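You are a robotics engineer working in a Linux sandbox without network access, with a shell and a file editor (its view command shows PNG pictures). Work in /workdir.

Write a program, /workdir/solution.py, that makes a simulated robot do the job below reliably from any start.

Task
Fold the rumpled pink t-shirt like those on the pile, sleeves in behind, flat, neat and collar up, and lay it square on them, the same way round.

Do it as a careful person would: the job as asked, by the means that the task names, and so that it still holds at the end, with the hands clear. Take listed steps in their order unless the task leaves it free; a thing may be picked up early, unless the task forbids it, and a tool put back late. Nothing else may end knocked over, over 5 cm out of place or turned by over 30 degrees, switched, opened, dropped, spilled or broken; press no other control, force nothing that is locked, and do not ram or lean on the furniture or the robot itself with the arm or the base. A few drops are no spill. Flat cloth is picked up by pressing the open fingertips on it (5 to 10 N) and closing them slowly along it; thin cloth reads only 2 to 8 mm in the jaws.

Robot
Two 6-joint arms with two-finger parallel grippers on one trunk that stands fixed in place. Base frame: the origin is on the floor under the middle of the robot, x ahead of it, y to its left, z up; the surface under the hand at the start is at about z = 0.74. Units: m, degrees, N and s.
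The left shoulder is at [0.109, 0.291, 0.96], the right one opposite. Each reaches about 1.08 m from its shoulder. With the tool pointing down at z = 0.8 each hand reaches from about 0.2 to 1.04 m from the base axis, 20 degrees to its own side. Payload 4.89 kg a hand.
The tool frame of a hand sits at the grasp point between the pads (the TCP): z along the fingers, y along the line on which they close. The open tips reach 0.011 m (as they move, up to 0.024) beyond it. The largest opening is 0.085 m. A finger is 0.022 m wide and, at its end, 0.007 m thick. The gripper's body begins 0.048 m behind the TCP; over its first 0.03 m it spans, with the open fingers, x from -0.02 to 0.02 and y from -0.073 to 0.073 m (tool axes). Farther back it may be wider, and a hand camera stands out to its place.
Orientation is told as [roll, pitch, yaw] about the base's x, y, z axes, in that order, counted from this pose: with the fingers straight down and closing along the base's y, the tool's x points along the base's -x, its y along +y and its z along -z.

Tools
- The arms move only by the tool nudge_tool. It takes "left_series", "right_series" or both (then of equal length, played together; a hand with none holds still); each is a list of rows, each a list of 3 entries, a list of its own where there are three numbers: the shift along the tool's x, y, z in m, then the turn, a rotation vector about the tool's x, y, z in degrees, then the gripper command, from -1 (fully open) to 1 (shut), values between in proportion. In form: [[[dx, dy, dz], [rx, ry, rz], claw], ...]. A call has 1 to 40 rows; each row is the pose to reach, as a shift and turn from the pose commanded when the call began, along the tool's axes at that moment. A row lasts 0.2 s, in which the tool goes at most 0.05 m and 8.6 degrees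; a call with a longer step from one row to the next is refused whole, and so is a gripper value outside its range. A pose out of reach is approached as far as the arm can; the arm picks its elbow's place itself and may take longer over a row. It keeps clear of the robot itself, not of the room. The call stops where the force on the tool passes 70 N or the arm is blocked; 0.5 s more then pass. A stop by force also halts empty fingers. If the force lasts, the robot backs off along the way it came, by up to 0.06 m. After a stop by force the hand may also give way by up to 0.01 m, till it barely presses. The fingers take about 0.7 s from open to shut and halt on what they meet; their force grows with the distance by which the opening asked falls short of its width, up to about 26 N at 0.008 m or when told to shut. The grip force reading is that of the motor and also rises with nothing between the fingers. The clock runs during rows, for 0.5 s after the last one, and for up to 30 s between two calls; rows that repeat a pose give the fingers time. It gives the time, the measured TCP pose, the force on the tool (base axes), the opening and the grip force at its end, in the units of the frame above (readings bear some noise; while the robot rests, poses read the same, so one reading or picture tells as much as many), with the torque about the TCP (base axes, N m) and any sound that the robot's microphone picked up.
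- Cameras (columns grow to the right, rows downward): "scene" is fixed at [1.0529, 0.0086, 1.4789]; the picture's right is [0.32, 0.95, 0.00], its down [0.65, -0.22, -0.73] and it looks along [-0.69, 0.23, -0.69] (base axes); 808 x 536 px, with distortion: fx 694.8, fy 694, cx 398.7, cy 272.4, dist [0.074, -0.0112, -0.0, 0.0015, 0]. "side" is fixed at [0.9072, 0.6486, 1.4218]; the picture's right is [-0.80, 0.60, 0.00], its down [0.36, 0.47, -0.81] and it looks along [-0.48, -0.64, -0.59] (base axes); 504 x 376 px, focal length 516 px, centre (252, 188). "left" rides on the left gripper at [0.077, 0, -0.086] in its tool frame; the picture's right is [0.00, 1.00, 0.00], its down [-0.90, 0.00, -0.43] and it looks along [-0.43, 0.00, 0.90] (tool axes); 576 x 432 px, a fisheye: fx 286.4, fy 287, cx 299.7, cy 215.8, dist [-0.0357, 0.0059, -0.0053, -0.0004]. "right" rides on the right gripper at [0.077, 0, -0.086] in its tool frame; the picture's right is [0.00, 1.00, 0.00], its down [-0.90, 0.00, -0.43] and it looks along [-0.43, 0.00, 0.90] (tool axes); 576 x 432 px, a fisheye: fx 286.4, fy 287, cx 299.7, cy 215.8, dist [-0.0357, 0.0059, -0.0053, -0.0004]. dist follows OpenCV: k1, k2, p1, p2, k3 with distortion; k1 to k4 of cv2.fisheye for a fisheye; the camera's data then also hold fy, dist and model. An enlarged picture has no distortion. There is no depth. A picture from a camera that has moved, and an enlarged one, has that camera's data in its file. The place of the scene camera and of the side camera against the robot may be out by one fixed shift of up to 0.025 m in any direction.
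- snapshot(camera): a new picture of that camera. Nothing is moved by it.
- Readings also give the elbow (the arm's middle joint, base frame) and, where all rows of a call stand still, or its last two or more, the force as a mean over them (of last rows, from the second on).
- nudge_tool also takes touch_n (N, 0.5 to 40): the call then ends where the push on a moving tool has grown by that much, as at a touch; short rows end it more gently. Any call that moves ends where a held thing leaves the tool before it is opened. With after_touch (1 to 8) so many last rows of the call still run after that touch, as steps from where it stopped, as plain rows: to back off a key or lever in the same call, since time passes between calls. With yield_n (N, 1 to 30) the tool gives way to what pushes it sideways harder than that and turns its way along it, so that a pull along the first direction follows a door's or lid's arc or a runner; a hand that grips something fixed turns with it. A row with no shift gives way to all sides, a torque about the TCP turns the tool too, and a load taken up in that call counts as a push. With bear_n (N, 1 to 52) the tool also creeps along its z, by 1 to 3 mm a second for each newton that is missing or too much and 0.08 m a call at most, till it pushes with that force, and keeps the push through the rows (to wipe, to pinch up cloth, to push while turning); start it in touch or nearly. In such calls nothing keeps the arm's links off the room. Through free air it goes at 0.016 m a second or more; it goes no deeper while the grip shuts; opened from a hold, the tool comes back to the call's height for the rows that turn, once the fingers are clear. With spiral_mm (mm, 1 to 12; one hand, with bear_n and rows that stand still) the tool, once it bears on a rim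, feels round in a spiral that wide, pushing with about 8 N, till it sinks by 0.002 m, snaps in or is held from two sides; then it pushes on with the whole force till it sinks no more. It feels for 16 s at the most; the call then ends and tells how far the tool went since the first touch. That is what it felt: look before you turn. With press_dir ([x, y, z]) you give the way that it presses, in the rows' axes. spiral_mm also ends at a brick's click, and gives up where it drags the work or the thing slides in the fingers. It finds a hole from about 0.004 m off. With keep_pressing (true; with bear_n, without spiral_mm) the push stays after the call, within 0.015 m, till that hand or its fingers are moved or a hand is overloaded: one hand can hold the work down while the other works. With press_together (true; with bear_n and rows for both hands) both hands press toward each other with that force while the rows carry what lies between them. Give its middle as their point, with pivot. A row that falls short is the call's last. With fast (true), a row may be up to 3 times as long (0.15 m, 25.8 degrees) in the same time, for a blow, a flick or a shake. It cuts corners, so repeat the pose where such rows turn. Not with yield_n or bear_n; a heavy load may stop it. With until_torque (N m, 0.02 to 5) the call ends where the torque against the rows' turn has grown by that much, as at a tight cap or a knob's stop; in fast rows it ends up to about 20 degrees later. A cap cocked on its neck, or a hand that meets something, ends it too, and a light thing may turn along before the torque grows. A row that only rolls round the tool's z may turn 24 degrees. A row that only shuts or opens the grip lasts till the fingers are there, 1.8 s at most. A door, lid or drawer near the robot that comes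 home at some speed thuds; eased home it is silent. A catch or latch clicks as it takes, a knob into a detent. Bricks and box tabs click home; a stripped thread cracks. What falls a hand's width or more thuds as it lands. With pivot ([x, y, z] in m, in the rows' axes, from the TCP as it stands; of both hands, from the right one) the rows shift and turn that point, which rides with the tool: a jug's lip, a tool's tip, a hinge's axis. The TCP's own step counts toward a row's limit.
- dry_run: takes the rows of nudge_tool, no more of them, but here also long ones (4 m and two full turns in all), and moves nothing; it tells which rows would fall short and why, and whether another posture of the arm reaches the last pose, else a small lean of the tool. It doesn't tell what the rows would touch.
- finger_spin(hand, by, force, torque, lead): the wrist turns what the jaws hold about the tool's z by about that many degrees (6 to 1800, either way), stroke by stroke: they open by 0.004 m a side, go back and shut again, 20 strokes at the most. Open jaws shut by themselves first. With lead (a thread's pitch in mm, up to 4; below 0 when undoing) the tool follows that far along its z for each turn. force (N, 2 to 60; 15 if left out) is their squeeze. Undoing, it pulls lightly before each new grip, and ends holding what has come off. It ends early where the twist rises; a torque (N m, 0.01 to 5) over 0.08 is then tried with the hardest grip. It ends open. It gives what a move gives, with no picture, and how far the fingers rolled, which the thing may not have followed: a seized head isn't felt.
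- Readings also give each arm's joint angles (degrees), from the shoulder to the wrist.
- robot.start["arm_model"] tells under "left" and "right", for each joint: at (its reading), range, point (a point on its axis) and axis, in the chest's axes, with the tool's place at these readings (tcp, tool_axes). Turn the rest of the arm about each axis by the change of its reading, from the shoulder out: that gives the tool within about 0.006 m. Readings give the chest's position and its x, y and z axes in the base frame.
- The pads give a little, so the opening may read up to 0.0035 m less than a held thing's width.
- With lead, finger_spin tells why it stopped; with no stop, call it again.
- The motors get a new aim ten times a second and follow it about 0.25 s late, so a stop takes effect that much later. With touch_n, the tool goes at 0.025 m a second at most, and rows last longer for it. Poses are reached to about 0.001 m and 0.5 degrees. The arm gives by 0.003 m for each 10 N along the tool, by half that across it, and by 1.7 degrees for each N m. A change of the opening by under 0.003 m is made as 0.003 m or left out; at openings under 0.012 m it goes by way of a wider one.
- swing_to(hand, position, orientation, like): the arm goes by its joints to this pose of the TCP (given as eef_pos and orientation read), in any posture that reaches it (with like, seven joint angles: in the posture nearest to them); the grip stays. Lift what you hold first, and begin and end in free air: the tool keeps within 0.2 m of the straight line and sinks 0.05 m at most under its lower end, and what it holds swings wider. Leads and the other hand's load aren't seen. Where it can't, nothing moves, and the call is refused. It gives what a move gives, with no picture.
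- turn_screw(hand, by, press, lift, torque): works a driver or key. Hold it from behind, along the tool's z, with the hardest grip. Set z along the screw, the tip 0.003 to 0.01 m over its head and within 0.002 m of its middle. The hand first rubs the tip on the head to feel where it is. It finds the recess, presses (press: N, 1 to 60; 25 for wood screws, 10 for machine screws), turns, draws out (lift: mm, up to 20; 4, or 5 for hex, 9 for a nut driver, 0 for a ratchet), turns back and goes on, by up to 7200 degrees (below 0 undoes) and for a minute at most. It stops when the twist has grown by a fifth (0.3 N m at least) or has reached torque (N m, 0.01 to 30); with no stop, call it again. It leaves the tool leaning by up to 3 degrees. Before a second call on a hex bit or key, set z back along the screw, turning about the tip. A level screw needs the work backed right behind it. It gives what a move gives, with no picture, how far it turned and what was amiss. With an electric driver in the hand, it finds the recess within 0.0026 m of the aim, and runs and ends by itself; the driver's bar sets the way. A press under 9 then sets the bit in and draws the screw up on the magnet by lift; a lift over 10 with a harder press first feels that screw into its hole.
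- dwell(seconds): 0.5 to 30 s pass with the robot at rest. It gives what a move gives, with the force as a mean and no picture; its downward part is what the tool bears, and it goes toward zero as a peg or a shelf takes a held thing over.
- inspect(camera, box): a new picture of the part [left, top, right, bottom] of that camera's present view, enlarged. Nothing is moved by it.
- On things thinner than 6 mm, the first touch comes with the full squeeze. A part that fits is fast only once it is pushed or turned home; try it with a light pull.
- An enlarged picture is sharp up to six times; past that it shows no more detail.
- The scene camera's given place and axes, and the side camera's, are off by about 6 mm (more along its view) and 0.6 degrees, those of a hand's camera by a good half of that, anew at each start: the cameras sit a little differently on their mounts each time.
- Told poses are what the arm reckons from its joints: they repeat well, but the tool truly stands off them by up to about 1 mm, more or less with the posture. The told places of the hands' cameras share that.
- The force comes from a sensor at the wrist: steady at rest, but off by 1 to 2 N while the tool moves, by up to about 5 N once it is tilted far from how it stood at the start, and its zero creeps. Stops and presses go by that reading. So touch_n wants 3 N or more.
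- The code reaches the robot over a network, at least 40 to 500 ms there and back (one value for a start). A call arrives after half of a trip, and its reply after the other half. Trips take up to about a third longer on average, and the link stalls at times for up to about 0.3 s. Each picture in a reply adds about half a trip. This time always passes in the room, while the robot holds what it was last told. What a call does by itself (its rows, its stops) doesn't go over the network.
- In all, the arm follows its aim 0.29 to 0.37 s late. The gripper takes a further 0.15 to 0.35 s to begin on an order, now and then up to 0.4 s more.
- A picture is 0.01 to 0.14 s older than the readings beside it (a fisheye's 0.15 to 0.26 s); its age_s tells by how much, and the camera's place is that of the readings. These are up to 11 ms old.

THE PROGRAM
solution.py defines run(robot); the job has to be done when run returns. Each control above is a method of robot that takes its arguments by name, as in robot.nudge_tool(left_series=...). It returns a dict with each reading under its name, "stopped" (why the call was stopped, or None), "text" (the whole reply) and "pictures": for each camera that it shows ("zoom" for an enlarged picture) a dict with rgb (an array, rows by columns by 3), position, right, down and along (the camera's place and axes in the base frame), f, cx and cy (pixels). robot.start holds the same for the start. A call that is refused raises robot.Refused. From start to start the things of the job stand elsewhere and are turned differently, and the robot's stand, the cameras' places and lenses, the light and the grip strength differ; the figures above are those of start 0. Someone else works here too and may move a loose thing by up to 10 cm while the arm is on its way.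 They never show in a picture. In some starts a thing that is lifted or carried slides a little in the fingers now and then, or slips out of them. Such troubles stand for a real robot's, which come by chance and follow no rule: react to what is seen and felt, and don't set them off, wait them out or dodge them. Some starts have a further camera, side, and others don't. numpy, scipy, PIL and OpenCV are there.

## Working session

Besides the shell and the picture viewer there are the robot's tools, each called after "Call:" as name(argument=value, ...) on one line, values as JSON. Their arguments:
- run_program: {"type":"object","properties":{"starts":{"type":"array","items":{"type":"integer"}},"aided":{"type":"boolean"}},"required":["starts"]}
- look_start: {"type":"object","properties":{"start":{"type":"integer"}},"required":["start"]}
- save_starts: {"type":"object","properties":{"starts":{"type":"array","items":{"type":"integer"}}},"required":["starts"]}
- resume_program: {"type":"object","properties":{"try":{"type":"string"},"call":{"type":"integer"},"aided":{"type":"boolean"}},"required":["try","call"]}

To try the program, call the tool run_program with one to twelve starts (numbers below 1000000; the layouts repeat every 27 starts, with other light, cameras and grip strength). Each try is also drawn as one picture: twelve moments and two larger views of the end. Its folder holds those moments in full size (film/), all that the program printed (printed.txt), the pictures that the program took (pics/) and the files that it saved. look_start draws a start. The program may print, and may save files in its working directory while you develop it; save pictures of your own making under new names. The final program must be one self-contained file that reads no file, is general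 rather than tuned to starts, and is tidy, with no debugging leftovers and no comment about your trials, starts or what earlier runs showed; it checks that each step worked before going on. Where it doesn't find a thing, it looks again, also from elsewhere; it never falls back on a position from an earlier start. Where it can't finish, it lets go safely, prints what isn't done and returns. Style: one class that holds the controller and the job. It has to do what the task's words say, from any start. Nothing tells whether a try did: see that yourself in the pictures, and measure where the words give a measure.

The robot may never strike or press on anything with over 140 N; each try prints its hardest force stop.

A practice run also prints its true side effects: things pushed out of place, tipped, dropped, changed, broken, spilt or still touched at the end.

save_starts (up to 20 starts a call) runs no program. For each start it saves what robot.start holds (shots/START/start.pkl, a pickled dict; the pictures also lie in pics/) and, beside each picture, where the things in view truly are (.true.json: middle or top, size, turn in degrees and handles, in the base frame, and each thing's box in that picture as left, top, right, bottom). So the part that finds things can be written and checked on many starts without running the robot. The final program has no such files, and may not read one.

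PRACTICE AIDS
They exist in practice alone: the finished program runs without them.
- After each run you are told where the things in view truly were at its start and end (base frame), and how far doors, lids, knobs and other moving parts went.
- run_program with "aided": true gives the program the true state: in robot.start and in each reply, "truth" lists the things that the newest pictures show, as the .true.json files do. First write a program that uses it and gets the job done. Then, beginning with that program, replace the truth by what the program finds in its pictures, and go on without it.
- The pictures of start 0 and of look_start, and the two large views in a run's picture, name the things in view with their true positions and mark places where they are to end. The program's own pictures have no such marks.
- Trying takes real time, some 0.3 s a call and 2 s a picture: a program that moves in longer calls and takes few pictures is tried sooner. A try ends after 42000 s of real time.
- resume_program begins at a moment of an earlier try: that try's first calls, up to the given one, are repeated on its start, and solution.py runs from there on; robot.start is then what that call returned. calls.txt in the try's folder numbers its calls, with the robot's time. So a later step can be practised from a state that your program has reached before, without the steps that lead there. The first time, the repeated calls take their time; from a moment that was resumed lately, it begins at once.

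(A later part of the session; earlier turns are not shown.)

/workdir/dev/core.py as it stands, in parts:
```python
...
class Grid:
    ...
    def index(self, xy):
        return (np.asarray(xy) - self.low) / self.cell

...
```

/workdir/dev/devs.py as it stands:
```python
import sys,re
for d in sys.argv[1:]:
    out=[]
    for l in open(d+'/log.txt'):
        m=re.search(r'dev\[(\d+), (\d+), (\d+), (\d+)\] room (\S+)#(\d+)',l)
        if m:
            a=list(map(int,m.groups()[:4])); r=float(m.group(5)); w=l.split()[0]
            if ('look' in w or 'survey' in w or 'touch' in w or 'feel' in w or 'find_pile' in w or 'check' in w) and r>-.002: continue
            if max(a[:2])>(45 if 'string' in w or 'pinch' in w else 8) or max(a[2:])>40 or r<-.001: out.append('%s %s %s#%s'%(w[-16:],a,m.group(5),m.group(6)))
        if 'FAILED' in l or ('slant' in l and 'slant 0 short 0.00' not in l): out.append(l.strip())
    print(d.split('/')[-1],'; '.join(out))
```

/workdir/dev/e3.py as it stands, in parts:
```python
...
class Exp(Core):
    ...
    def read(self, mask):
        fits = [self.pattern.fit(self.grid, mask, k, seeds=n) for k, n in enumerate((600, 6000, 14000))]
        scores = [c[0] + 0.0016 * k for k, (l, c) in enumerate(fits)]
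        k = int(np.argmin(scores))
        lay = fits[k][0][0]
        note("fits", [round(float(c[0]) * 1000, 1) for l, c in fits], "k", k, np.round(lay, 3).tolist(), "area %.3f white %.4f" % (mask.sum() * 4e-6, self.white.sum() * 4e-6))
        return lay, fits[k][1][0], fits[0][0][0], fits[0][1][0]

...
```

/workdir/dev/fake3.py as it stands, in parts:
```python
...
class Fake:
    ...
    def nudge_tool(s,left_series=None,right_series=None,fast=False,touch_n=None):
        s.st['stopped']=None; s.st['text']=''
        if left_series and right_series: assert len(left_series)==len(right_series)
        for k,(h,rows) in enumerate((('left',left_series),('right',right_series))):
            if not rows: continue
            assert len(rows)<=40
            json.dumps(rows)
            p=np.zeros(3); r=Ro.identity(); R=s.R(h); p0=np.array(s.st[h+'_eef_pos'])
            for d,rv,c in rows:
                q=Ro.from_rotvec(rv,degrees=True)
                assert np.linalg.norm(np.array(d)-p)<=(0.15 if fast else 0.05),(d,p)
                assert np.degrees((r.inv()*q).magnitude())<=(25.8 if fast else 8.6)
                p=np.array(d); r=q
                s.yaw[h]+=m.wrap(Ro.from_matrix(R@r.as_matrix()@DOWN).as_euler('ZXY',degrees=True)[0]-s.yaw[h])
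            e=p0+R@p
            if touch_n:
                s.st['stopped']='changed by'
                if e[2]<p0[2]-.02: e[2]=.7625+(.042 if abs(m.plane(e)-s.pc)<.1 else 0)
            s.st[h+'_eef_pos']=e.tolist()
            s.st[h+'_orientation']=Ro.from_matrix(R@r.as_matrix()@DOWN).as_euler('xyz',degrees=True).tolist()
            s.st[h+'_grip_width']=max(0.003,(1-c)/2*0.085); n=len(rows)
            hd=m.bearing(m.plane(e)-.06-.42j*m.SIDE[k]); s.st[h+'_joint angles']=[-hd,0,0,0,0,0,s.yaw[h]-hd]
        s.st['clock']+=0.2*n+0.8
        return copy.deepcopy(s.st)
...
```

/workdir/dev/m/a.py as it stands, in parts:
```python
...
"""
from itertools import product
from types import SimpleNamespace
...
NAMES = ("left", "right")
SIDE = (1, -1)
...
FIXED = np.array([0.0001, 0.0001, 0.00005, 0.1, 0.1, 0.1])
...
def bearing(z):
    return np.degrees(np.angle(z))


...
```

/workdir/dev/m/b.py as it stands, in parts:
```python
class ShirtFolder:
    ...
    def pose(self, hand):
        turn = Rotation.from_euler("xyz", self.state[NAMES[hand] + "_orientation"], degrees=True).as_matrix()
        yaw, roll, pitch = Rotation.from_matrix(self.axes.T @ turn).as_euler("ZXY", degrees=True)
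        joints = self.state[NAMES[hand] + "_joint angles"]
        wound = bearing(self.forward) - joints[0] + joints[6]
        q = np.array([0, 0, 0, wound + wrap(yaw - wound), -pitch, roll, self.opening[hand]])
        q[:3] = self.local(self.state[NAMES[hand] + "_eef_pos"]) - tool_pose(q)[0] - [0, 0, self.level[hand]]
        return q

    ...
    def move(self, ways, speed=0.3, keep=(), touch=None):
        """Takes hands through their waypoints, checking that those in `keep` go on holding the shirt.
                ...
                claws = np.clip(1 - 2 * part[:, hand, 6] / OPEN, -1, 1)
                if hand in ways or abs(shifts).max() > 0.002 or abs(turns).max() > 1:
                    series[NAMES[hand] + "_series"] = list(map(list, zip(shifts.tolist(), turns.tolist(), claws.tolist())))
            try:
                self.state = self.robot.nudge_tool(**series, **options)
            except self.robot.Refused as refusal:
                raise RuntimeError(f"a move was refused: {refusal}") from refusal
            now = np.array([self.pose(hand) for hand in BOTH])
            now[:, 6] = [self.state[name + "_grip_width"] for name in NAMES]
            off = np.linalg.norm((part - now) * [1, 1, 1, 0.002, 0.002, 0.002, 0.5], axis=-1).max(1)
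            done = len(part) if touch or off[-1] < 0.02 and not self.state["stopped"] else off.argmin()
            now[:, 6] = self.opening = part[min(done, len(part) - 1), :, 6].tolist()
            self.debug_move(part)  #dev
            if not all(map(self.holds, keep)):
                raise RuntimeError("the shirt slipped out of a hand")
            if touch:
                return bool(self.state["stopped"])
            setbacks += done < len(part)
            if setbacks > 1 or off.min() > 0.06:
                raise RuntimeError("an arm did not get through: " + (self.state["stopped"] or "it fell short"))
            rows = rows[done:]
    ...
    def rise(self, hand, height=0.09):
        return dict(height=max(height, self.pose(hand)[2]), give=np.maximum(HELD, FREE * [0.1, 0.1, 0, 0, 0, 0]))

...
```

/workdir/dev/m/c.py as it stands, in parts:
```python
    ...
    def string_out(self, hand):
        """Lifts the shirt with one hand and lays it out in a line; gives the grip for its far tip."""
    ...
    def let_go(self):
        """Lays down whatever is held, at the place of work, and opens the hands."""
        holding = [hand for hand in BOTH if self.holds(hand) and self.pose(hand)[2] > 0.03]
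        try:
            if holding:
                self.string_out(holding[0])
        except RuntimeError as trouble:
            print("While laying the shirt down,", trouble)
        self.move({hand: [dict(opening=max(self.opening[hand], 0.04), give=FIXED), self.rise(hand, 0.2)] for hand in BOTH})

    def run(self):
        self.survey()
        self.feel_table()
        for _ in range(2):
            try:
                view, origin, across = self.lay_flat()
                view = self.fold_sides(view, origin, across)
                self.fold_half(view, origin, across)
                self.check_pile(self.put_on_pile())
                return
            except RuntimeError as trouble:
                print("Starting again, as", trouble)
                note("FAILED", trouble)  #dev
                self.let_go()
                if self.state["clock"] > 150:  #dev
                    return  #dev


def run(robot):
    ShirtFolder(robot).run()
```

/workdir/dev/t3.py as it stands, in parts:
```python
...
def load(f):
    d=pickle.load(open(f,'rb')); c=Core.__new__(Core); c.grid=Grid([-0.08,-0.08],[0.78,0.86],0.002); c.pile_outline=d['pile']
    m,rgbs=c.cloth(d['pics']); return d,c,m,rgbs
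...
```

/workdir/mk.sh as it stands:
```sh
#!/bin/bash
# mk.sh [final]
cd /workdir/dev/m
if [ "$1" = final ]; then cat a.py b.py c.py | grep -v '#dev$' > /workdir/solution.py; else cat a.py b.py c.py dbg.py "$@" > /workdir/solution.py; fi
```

```bash
cd /workdir; tail -n +11 runs/010_start4/log.txt | cut -c1-250; echo; tail -n +13 runs/010_start0/log.txt | cut -c1-250 | grep -v keep
```

```text
run/feel_table         t=20.0 r=61 n=3 | 0.203 0.551 0.455 -8 2 0 F0 w85.3 | 0.267 0.155 0.444 8 -6 0 F0 w85.3 dev[0, 0, 0, 0] room 0.019#0  
level [0.0000623  0.00011655]
lay_flat/look          t=21.3 r=65 n=2 | 0.201 0.551 0.455 -8 2 0 F0 w85.3 | 0.267 0.154 0.445 8 -6 0 F0 w85.3 dev[0, 0, 0, 0] room 0.020#0  
  keep k00_lay_flat 0.21 [[0.129, 0.352, 0.001], [0.119, 0.41, 0.002], [0.113, 0.369, 0.023], [0.198, 0.363, 0.001], [0.176, 0.423, 0.003]]
   fits [] area 0.033 print 0 []
   stance [[0.201, 0.551, 0.455, -8.193, 2.0, 0.2, 0.085], [0.132, 0.461, 0.003, 105.51, 0.0, 0.0, 0.05]] 0.2
take_heap/pinch        t=24.6 r=76 n=7 | 0.201 0.552 0.456 -8 2 0 F-0 w85.3 | 0.132 0.461 0.088 -255 0 0 F0 w49.9 dev[2, 0, 1, 0] room 0.012#24 off 0.005 
FAILED an arm did not get through: it fell short
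lay_flat/let_go        t=26.6 r=83 n=11 | 0.200 0.552 0.455 -10 3 0 F-0 w85.3 | 0.131 0.458 0.140 -192 28 -29 F1 w70.7 dev[11, 30, 53, 218] room -0.202#15 off 0.066 
      TEXT right hand out of reach, approached as far as the arm can: row 5 (row 5: joint 6 at its end (1 is at the shoulder); short by 0.004 m and 5.0 degrees)
lay_flat/let_go        t=27.9 r=87 n=9 | 0.200 0.552 0.456 -10 3 0 F-0 w85.3 | 0.132 0.459 0.141 -192 29 -29 F1 w70.7 off 0.065 
      TEXT right hand out of reach, approached as far as the arm can: row 2 (row 2: joint 6 at its end (1 is at the shoulder); short by 0.004 m and 3.0 degrees)
FAILED an arm did not get through: it fell short
run/let_go             t=29.4 r=92 n=4 | 0.200 0.552 0.456 -10 3 0 F0 w85.3 | 0.132 0.460 0.141 -192 29 -29 F1 w70.7 dev[0, 2, 0, 36] room -0.028#15 off 0.059 
      TEXT right hand out of reach, approached as far as the arm can: row 2 (row 2: joint 6 at its end (1 is at the shoulder); short by 0.025 m and 19.0 degrees)
run/let_go             t=31.1 r=97 n=6 | 0.200 0.552 0.456 -10 3 0 F0 w85.3 | 0.132 0.460 0.141 -192 29 -29 F1 w70.7 off 0.059 
      TEXT right hand out of reach, approached as far as the arm can: row 4 (row 4: joint 6 at its end (1 is at the shoulder); short by 0.025 m and 19.0 degrees)
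Traceback (most recent call last):
  File "solution.py", line 966, in lay_flat
    self.funnel(self.take_heap(view))
                ~~~~~~~~~~~~~~^^^^^^
  File "solution.py", line 842, in take_heap
    self.pinch({hand: grip}, 0.05, floor=0.003, hover=0.08)
    ~~~~~~~~~~^^^^^^^^^^^^^^^^^^^^^^^^^^^^^^^^^^^^^^^^^^^^^
  File "solution.py", line 612, in pinch
    self.move({hand: [self.rise(hand), dict(pose=stance[hand], height=floor + hover + 0.08, give=FREE / 3),
    ~~~~~~~~~^^^^^^^^^^^^^^^^^^^^^^^^^^^^^^^^^^^^^^^^^^^^^^^^^^^^^^^^^^^^^^^^^^^^^^^^^^^^^^^^^^^^^^^^^^^^^^
  File "solution.py", line 557, in move
    raise RuntimeError("an arm did not get through: " + (self.state["stopped"] or "it fell short"))
RuntimeError: an arm did not get through: it fell short

During handling of the above exception, another exception occurred:

Traceback (most recent call last):
  File "solution.py", line 1135, in run
    view, origin, across = self.lay_flat()
                           ~~~~~~~~~~~~~^^
  File "solution.py", line 971, in lay_flat
    self.let_go()
    ~~~~~~~~~~~^^
  File "solution.py", line 1128, in let_go
    self.move({hand: [dict(opening=max(self.opening[hand], 0.04), give=FIXED), self.rise(hand, 0.2)] for hand in BOTH})
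    ~~~~~~~~~^^^^^^^^^^^^^^^^^^^^^^^^^^^^^^^^^^^^^^^^^^^^^^^^^^^^^^^^^^^^^^^^^^^^^^^^^^^^^^^^^^^^^^^^^^^^^^^^^^^^^^^^^^
  File "solution.py", line 557, in move
    raise RuntimeError("an arm did not get through: " + (self.state["stopped"] or "it fell short"))
RuntimeError: an arm did not get through: it fell short

During handling of the above exception, another exception occurred:

Traceback (most recent call last):
  File "solution.py", line 1234, in run
    ShirtFolder(robot).run()
    ~~~~~~~~~~~~~~~~~~~~~~^^
  File "solution.py", line 1143, in run
    self.let_go()
    ~~~~~~~~~~~^^
  File "solution.py", line 1128, in let_go
    self.move({hand: [dict(opening=max(self.opening[hand], 0.04), give=FIXED), self.rise(hand, 0.2)] for hand in BOTH})
    ~~~~~~~~~^^^^^^^^^^^^^^^^^^^^^^^^^^^^^^^^^^^^^^^^^^^^^^^^^^^^^^^^^^^^^^^^^^^^^^^^^^^^^^^^^^^^^^^^^^^^^^^^^^^^^^^^^^
  File "solution.py", line 557, in move
    raise RuntimeError("an arm did not get through: " + (self.state["stopped"] or "it fell short"))
RuntimeError: an arm did not get through: it fell short


lay_flat/look          t=21.7 r=64 n=2 | 0.266 0.454 0.444 -8 -6 0 F-0 w85.1 | 0.250 0.063 0.446 8 -4 0 F1 w84.8 dev[0, 0, 0, 0] room 0.038#12  
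   fits [] area 0.031 print 0 []
   stance [[0.159, 0.431, 0.003, -114.76, 0.0, 0.0, 0.05], [0.25, 0.063, 0.446, 7.986, -3.9, 0.2, 0.085]] 0.6
take_heap/pinch        t=24.8 r=74 n=8 | 0.158 0.432 0.084 -115 0 0 F-0 w49.5 | 0.250 0.063 0.447 8 -4 0 F0 w84.8 dev[0, 0, 0, 0] room 0.039#12  
take_heap/pinch        t=28.1 r=203 n=10 | 0.160 0.430 0.005 -115 0 0 F5 w9.6 | 0.250 0.063 0.447 8 -4 0 F-0 w84.8 dev[0, 0, 0, 0] room 0.039#12  
funnel/string_out      t=33.2 r=430 n=20 | 0.190 0.460 0.112 -55 0 0 F0 w8.9 | 0.238 0.086 0.296 8 -5 0 F1 w84.8 dev[0, 0, 7, 0] room 0.011#0  
   stance [[0.19, 0.46, 0.112, -55.001, 0.4, -0.1, 0.0], [0.174, 0.147, 0.001, 81.528, 0.0, 0.0, 0.05]] 0.0
funnel/pinch           t=35.6 r=539 n=6 | 0.191 0.461 0.113 -55 0 0 F-0 w8.9 | 0.174 0.146 0.042 81 0 0 F1 w50.2 dev[0, 0, 0, 0] room 0.065#16  
funnel/pinch           t=38.2 r=645 n=9 | 0.191 0.460 0.113 -55 0 0 F-0 w8.9 | 0.174 0.147 0.002 81 0 0 F3 w5.3 dev[0, 0, 0, 0] room 0.049#17  
funnel/string_out      t=44.0 r=953 n=19 | 0.237 0.436 0.296 -8 -4 0 F-0 w85.1 | 0.192 0.060 0.114 31 1 0 F1 w4.0 dev[0, 1, 0, 22] room 0.009#12  
   stance [[0.199, 0.467, 0.001, -58.671, 0.0, 0.0, 0.05], [0.192, 0.06, 0.114, 30.606, 1.1, 0.3, 0.0]] 0.0
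funnel/pinch           t=46.1 r=1001 n=5 | 0.201 0.466 0.041 -59 0 0 F-0 w50.2 | 0.192 0.060 0.114 31 1 0 F0 w4.0 dev[0, 0, 0, 0] room 0.065#4  
funnel/pinch           t=50.0 r=1069 n=9 | 0.199 0.467 0.002 -58 0 0 F5 w4.0 | 0.192 0.060 0.114 31 1 0 F0 w4.0 dev[0, 0, 0, 0] room 0.049#5  
funnel/spread          t=53.2 r=1149 n=7 | 0.272 0.443 0.398 -29 0 0 F-1 w4.0 | 0.272 0.076 0.400 30 0 0 F-0 w4.0 dev[0, 0, 0, 0] room 0.056#12  
funnel/spread          t=57.2 r=1324 n=11 | 0.273 0.507 0.397 -29 0 0 F-1 w4.0 | 0.272 0.010 0.400 30 0 0 F0 w4.3 dev[0, 0, 0, 0] room 0.060#12 off 0.045 touch
   gap 0.485 run 0.340 length 0.300
funnel/spread          t=61.5 r=1445 n=15 | 0.073 0.503 0.004 -28 22 12 F1 w4.0 | 0.071 0.018 0.004 30 21 -13 F1 w4.0 dev[0, 0, 0, 3] room 0.011#12  
spread/release         t=63.8 r=1487 n=5 | 0.041 0.503 0.074 -28 22 12 F-0 w30.0 | 0.040 0.018 0.074 30 21 -13 F0 w30.0 dev[0, 0, 0, 0] room 0.048#17  
lay_flat/look          t=65.8 r=1491 n=5 | 0.266 0.454 0.445 -8 -6 0 F-0 w85.1 | 0.249 0.064 0.449 8 -4 0 F-1 w85.1 dev[0, 0, 0, 0] room 0.038#12  
   fits [28.5, 5.6, 4.9] area 0.099 print 0 [None]
   plans [('hem', 1.55, [(-0.03+0j), (0.144+0j)]), ('top', 0.086, [(-0.142+0.375j), (0.155+0.367j)])]
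   stance [[0.155, 0.47, 0.0, -25.483, 0.0, 0.0, 0.042], [0.347, 0.228, 0.0, 103.66, 0.0, 0.0, 0.042]] 0.2
take_edge/pinch        t=70.2 r=1511 n=7 | 0.153 0.468 0.035 -25 0 0 F0 w42.2 | 0.346 0.228 0.034 -256 0 0 F0 w41.9 dev[0, 0, 0, 0] room 0.039#12 off 0.005 
FAILED an arm did not get through: it fell short
FAILED a move was refused: row 10 steps farther than a row can; nothing moved
Traceback (most recent call last):
  File "solution.py", line 964, in lay_flat
    self.lift_by_top(handles)
    ~~~~~~~~~~~~~~~~^^^^^^^^^
  File "solution.py", line 917, in lift_by_top
    self.spread(self.take_edge(self.edge_grips(handles)), gap, length, complex(self.near + 0.05, self.mid), -1)
                ~~~~~~~~~~~~~~^^^^^^^^^^^^^^^^^^^^^^^^^^
  File "solution.py", line 893, in take_edge
    self.pinch(grips, 0.042)
    ~~~~~~~~~~^^^^^^^^^^^^^^
  File "solution.py", line 612, in pinch
    self.move({hand: [self.rise(hand), dict(pose=stance[hand], height=floor + hover + 0.08, give=FREE / 3),
    ~~~~~~~~~^^^^^^^^^^^^^^^^^^^^^^^^^^^^^^^^^^^^^^^^^^^^^^^^^^^^^^^^^^^^^^^^^^^^^^^^^^^^^^^^^^^^^^^^^^^^^^
  File "solution.py", line 557, in move
    raise RuntimeError("an arm did not get through: " + (self.state["stopped"] or "it fell short"))
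RuntimeError: an arm did not get through: it fell short

During handling of the above exception, another exception occurred:

Traceback (most recent call last):
  File "solution.py", line 542, in move
    self.state = self.robot.nudge_tool(**series, **options)
                 ~~~~~~~~~~~~~~~~~~~~~^^^^^^^^^^^^^^^^^^^^^
Refused: row 10 steps farther than a row can; nothing moved

The above exception was the direct cause of the following exception:

Traceback (most recent call last):
  File "solution.py", line 1135, in run
    view, origin, across = self.lay_flat()
                           ~~~~~~~~~~~~~^^
  File "solution.py", line 971, in lay_flat
    self.let_go()
    ~~~~~~~~~~~^^
  File "solution.py", line 1128, in let_go
    self.move({hand: [dict(opening=max(self.opening[hand], 0.04), give=FIXED), self.rise(hand, 0.2)] for hand in BOTH})
    ~~~~~~~~~^^^^^^^^^^^^^^^^^^^^^^^^^^^^^^^^^^^^^^^^^^^^^^^^^^^^^^^^^^^^^^^^^^^^^^^^^^^^^^^^^^^^^^^^^^^^^^^^^^^^^^^^^^
  File "solution.py", line 544, in move
    raise RuntimeError(f"a move was refused: {refusal}") from refusal
RuntimeError: a move was refused: row 10 steps farther than a row can; nothing moved

During handling of the above exception, another exception occurred:

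Traceback (most recent call last):
  File "solution.py", line 542, in move
    self.state = self.robot.nudge_tool(**series, **options)
                 ~~~~~~~~~~~~~~~~~~~~~^^^^^^^^^^^^^^^^^^^^^
Refused: row 10 steps farther than a row can; nothing moved

The above exception was the direct cause of the following exception:

Traceback (most recent call last):
  File "solution.py", line 1234, in run
    ShirtFolder(robot).run()
    ~~~~~~~~~~~~~~~~~~~~~~^^
  File "solution.py", line 1143, in run
    self.let_go()
    ~~~~~~~~~~~^^
  File "solution.py", line 1128, in let_go
    self.move({hand: [dict(opening=max(self.opening[hand], 0.04), give=FIXED), self.rise(hand, 0.2)] for hand in BOTH})
    ~~~~~~~~~^^^^^^^^^^^^^^^^^^^^^^^^^^^^^^^^^^^^^^^^^^^^^^^^^^^^^^^^^^^^^^^^^^^^^^^^^^^^^^^^^^^^^^^^^^^^^^^^^^^^^^^^^^
  File "solution.py", line 544, in move
    raise RuntimeError(f"a move was refused: {refusal}") from refusal
RuntimeError: a move was refused: row 10 steps farther than a row can; nothing moved
```

```bash
cd /workdir; for n in 1 2 3 5 11 14 16 21 22 24; do echo "== $n"; grep -v keep runs/010_start$n/log.txt | awk '/^level/{p=1} p{print} /FAILED/{exit}' | grep -v -e stance -e level -e '/look' | sed 's/ r=[0-9]*//' | cut -c1-175 | tail -n 4; done
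```

```text
== 1
take_heap/pinch        t=31.0 n=10 | 0.195 0.466 0.004 -80 0 0 F5 w9.7 | 0.201 0.057 0.456 8 2 0 F0 w85.0 dev[0, 0, 0, 0] room 0.037#12  
funnel/string_out      t=36.9 n=20 | 0.192 0.459 0.113 -20 1 0 F-1 w9.0 | 0.236 0.083 0.297 8 -5 0 F-0 w85.0 dev[0, 0, 9, 0] room 0.010#0  
funnel/pinch           t=40.8 n=8 | 0.192 0.459 0.113 -20 1 0 F-0 w9.0 | 0.276 0.172 0.051 -238 0 0 F0 w50.3 dev[0, 0, 0, 0] room 0.055#12 off 0.010 
FAILED an arm did not get through: it fell short
== 2
take_heap/pinch        t=24.2 n=10 | 0.154 0.386 0.006 -82 0 1 F6 w8.4 | 0.218 0.126 0.454 8 0 0 F-0 w85.2 dev[0, 0, 0, 0] room 0.028#12  
funnel/string_out      t=29.8 n=19 | 0.192 0.528 0.112 -22 1 -1 F-0 w7.6 | 0.237 0.154 0.296 8 -4 0 F0 w85.2 dev[1, 0, 25, 0] room 0.009#0  
funnel/pinch           t=32.2 n=8 | 0.192 0.528 0.112 -22 1 -1 F0 w7.6 | 0.226 0.212 0.051 -244 0 0 F0 w49.9 dev[0, 0, 0, 0] room 0.065#16 off 0.010 
FAILED an arm did not get through: it fell short
== 3
take_heap/pinch        t=31.4 n=10 | 0.195 0.467 0.005 -126 0 0 F10 w6.8 | 0.372 0.058 0.445 8 -6 0 F0 w85.2 dev[0, 0, 0, 0] room 0.014#11  
funnel/string_out      t=37.7 n=20 | 0.295 0.452 0.112 -66 1 0 F0 w4.8 | 0.343 0.077 0.297 8 -5 0 F1 w85.2 dev[1, 0, 16, 0] room 0.009#0  
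funnel/pinch           t=41.8 n=7 | 0.295 0.452 0.113 -66 1 0 F1 w4.8 | 0.297 0.195 0.051 -257 0 0 F1 w50.1 dev[0, 0, 0, 0] room 0.065#16 off 0.010 
FAILED an arm did not get through: it fell short
== 5
take_heap/pinch        t=26.9 n=10 | 0.199 0.424 0.005 -106 0 0 F6 w8.8 | 0.407 0.154 0.444 8 -6 0 F-0 w85.3 dev[0, 0, 0, 0] room 0.051#5  
funnel/string_out      t=32.6 n=19 | 0.332 0.547 0.114 -46 1 0 F0 w8.0 | 0.378 0.173 0.296 8 -4 0 F-0 w85.3 dev[0, 0, 12, 0] room 0.010#0  
funnel/pinch           t=36.1 n=7 | 0.332 0.547 0.114 -46 1 0 F0 w8.0 | 0.343 0.243 0.052 -259 0 0 F-0 w50.4 dev[0, 0, 0, 0] room 0.052#9 off 0.011 
FAILED an arm did not get through: it fell short
== 11
funnel/pinch           t=34.5 n=9 | 0.277 0.335 0.004 -85 0 0 F7 w8.3 | 0.345 0.096 0.110 12 0 0 F0 w7.7 dev[0, 0, 0, 0] room 0.049#5  
funnel/string_out      t=40.2 n=19 | 0.344 0.495 0.113 -39 1 0 F-0 w7.7 | 0.390 0.120 0.297 8 -4 0 F0 w85.2 dev[1, 0, 29, 0] room 0.008#0  
funnel/pinch           t=42.6 n=7 | 0.345 0.495 0.112 -39 1 0 F0 w7.7 | 0.392 0.173 0.051 -257 0 0 F0 w50.3 dev[0, 0, 0, 0] room 0.065#9 off 0.010 
FAILED an arm did not get through: it fell short
== 14
take_heap/pinch        t=25.4 n=10 | 0.171 0.434 0.005 -70 0 0 F6 w10.5 | 0.185 0.071 0.457 8 4 0 F0 w85.2 dev[0, 0, 0, 0] room 0.026#12  
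funnel/string_out      t=30.4 n=19 | 0.192 0.477 0.113 -21 2 -1 F-0 w8.7 | 0.238 0.101 0.296 8 -4 0 F0 w85.2 dev[1, 0, 33, 0] room 0.008#0  
funnel/pinch           t=32.9 n=8 | 0.192 0.477 0.113 -21 2 -1 F-0 w8.7 | 0.275 0.197 0.052 -238 0 0 F1 w50.1 dev[0, 0, 0, 0] room 0.021#12 off 0.011 
FAILED an arm did not get through: it fell short
== 16
take_heap/pinch        t=27.0 n=10 | 0.223 0.450 0.006 74 0 0 F6 w9.3 | 0.337 0.108 0.443 31 -6 0 F0 w85.3 dev[0, 0, 0, 0] room 0.051#5  
funnel/string_out      t=32.7 n=19 | 0.052 0.406 0.113 15 1 0 F0 w8.4 | 0.322 0.134 0.297 30 -4 0 F0 w85.3 dev[1, 0, 12, 0] room 0.010#0  
funnel/pinch           t=35.7 n=8 | 0.052 0.406 0.114 15 1 0 F0 w8.4 | 0.185 0.231 0.051 -215 0 0 F1 w49.6 dev[0, 0, 0, 0] room 0.065#16 off 0.010 
FAILED an arm did not get through: it fell short
== 21
take_heap/pinch        t=26.2 n=10 | 0.173 0.483 0.006 -109 0 0 F9 w9.1 | 0.202 0.057 0.456 8 2 0 F1 w85.1 dev[0, 0, 0, 0] room 0.019#11  
funnel/string_out      t=31.9 n=20 | 0.192 0.459 0.112 -49 1 0 F0 w8.0 | 0.237 0.086 0.296 8 -4 0 F0 w85.1 dev[1, 0, 20, 0] room 0.009#0  
funnel/pinch           t=34.2 n=7 | 0.192 0.459 0.112 -49 1 0 F-0 w8.0 | 0.230 0.177 0.051 -267 0 0 F1 w50.0 dev[0, 0, 0, 0] room 0.039#12 off 0.010 
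FAILED an arm did not get through: it fell short
== 22
take_heap/pinch        t=28.9 n=10 | 0.130 0.516 0.006 -92 0 1 F12 w7.5 | 0.462 0.110 0.445 8 -6 0 F-0 w85.3 dev[0, 0, 0, 0] room 0.014#6 off 0.004 
funnel/string_out      t=35.2 n=21 | 0.387 0.504 0.108 -32 0 0 F0 w7.3 | 0.435 0.129 0.297 8 -4 0 F-0 w85.3 dev[0, 0, 11, 0] room 0.010#0 off 0.007 
funnel/pinch           t=39.0 n=7 | 0.387 0.504 0.108 -32 0 0 F-0 w7.3 | 0.483 0.191 0.051 -265 0 0 F0 w50.0 dev[0, 0, 0, 0] room 0.052#9 off 0.010 
FAILED an arm did not get through: it fell short
== 24
   fits [28.3, 5.6, 5.2] area 0.098 print 0 [None]
   plans [('hem', 1.577, [(-0.03+0j), (0.144+0j)]), ('top', 0.07, [(-0.142+0.375j), (0.155+0.367j)])]
take_edge/pinch        t=75.4 n=7 | 0.154 0.459 0.035 -25 0 0 F0 w41.9 | 0.346 0.229 0.034 -257 0 0 F-0 w42.5 dev[0, 0, 0, 0] room 0.031#12 off 0.005 
FAILED an arm did not get through: it fell short
```

```bash
cd /workdir; python3 - <<'E'
p='dev/m/b.py'; s=open(p).read()
s=s.replace("wound = bearing(self.forward) - joints[0] + joints[6]","wound = bearing(self.forward) + SIDE[hand] * (joints[6] - joints[0])")
old=s[s.index('            now[:, 6] = [self.state[name + "_grip_width"]'):s.index('            now[:, 6] = self.opening =')]
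new='''            now[:, 6] = [self.state[name + "_grip_width"] for name in NAMES]
            off = np.linalg.norm((part - now)[..., :6] * [1, 1, 1, 0.002, 0.002, 0.002], axis=-1).max(1)
            through = touch or off[-1] < 0.02 and not self.state["stopped"]
            done = len(part) if through else np.argmin(off + 0.2 * abs(part - now)[..., 6].max(1))
'''
s=s.replace(old,new)
open(p,'w').write(s)
p='dev/m/a.py'; s=open(p).read()
s=s.replace("from itertools import product","from contextlib import suppress\nfrom itertools import product")
open(p,'w').write(s)
p='dev/m/c.py'; s=open(p).read()
old=s[s.index('        try:\n            if holding:'):s.index('    def run(self)')]
new='''        if holding:
            with suppress(RuntimeError):
                self.string_out(holding[0])
        with suppress(RuntimeError):
            self.move({hand: [dict(opening=max(self.opening[hand], 0.04), give=FIXED), self.rise(hand, 0.2)]
                       for hand in BOTH})

'''
s=s.replace(old,new)
open(p,'w').write(s)
p='dev/fake3.py'; s=open(p).read()
s=s.replace("[-hd,0,0,0,0,0,s.yaw[h]-hd]","[-hd*m.SIDE[k],0,0,0,0,0,(s.yaw[h]-hd)*m.SIDE[k]]")
open(p,'w').write(s)
E
./mk.sh; export OMP_NUM_THREADS=1 OPENBLAS_NUM_THREADS=1; python3 dev/fake3.py 4 & python3 dev/fake3.py 16; wait; python3 dev/devs.py /tmp/fake/4 /tmp/fake/16; grep -h "joint angles" runs/010_start4/printed.txt | head -3; python3 - <<'E'
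import pickle,numpy as np
for n in range(0,27,3):
    s=pickle.load(open(f'/workdir/shots/{n}/start.pkl','rb'))
    print([(s[h+'_orientation'][2], round(k*(s[h+'_joint angles'][6]-s[h+'_joint angles'][0]),1), s[h+'_joint angles'][0]) for h,k in (('left',1),('right',-1))])
E
python3 dev/mont.py 330 'k*.jpg,s*.jpg' runs/010_start0 runs/010_start24
```

```text
16 clock 174 cpu 14
4 clock 175 cpu 15
4 w/string_out [2, 0, 41, 0] 0.008#0; w/spread [0, 0, 41, 18] 0.007#0; w/spread [0, 0, 48, 6] 0.008#0
16 
[(0.1, 0.0, -21.0), (0.0, -0.0, 14.0)]
[(0.0, 0.0, 4.3), (0.0, -0.0, 13.2)]
[(0.0, 0.0, -3.9), (-0.1, -0.1, 6.6)]
[(-0.1, -0.1, 2.0), (-0.1, -0.0, 13.0)]
[(-0.1, -0.1, -17.0), (0.0, -0.0, 13.9)]
[(0.0, 0.0, -17.1), (-0.1, -0.1, 17.0)]
[(0.0, -0.1, 27.2), (0.0, -0.0, -10.8)]
[(0.0, 0.0, -15.7), (0.0, -0.0, 15.1)]
[(0.0, 0.0, -17.8), (0.0, -0.0, 22.8)]
```

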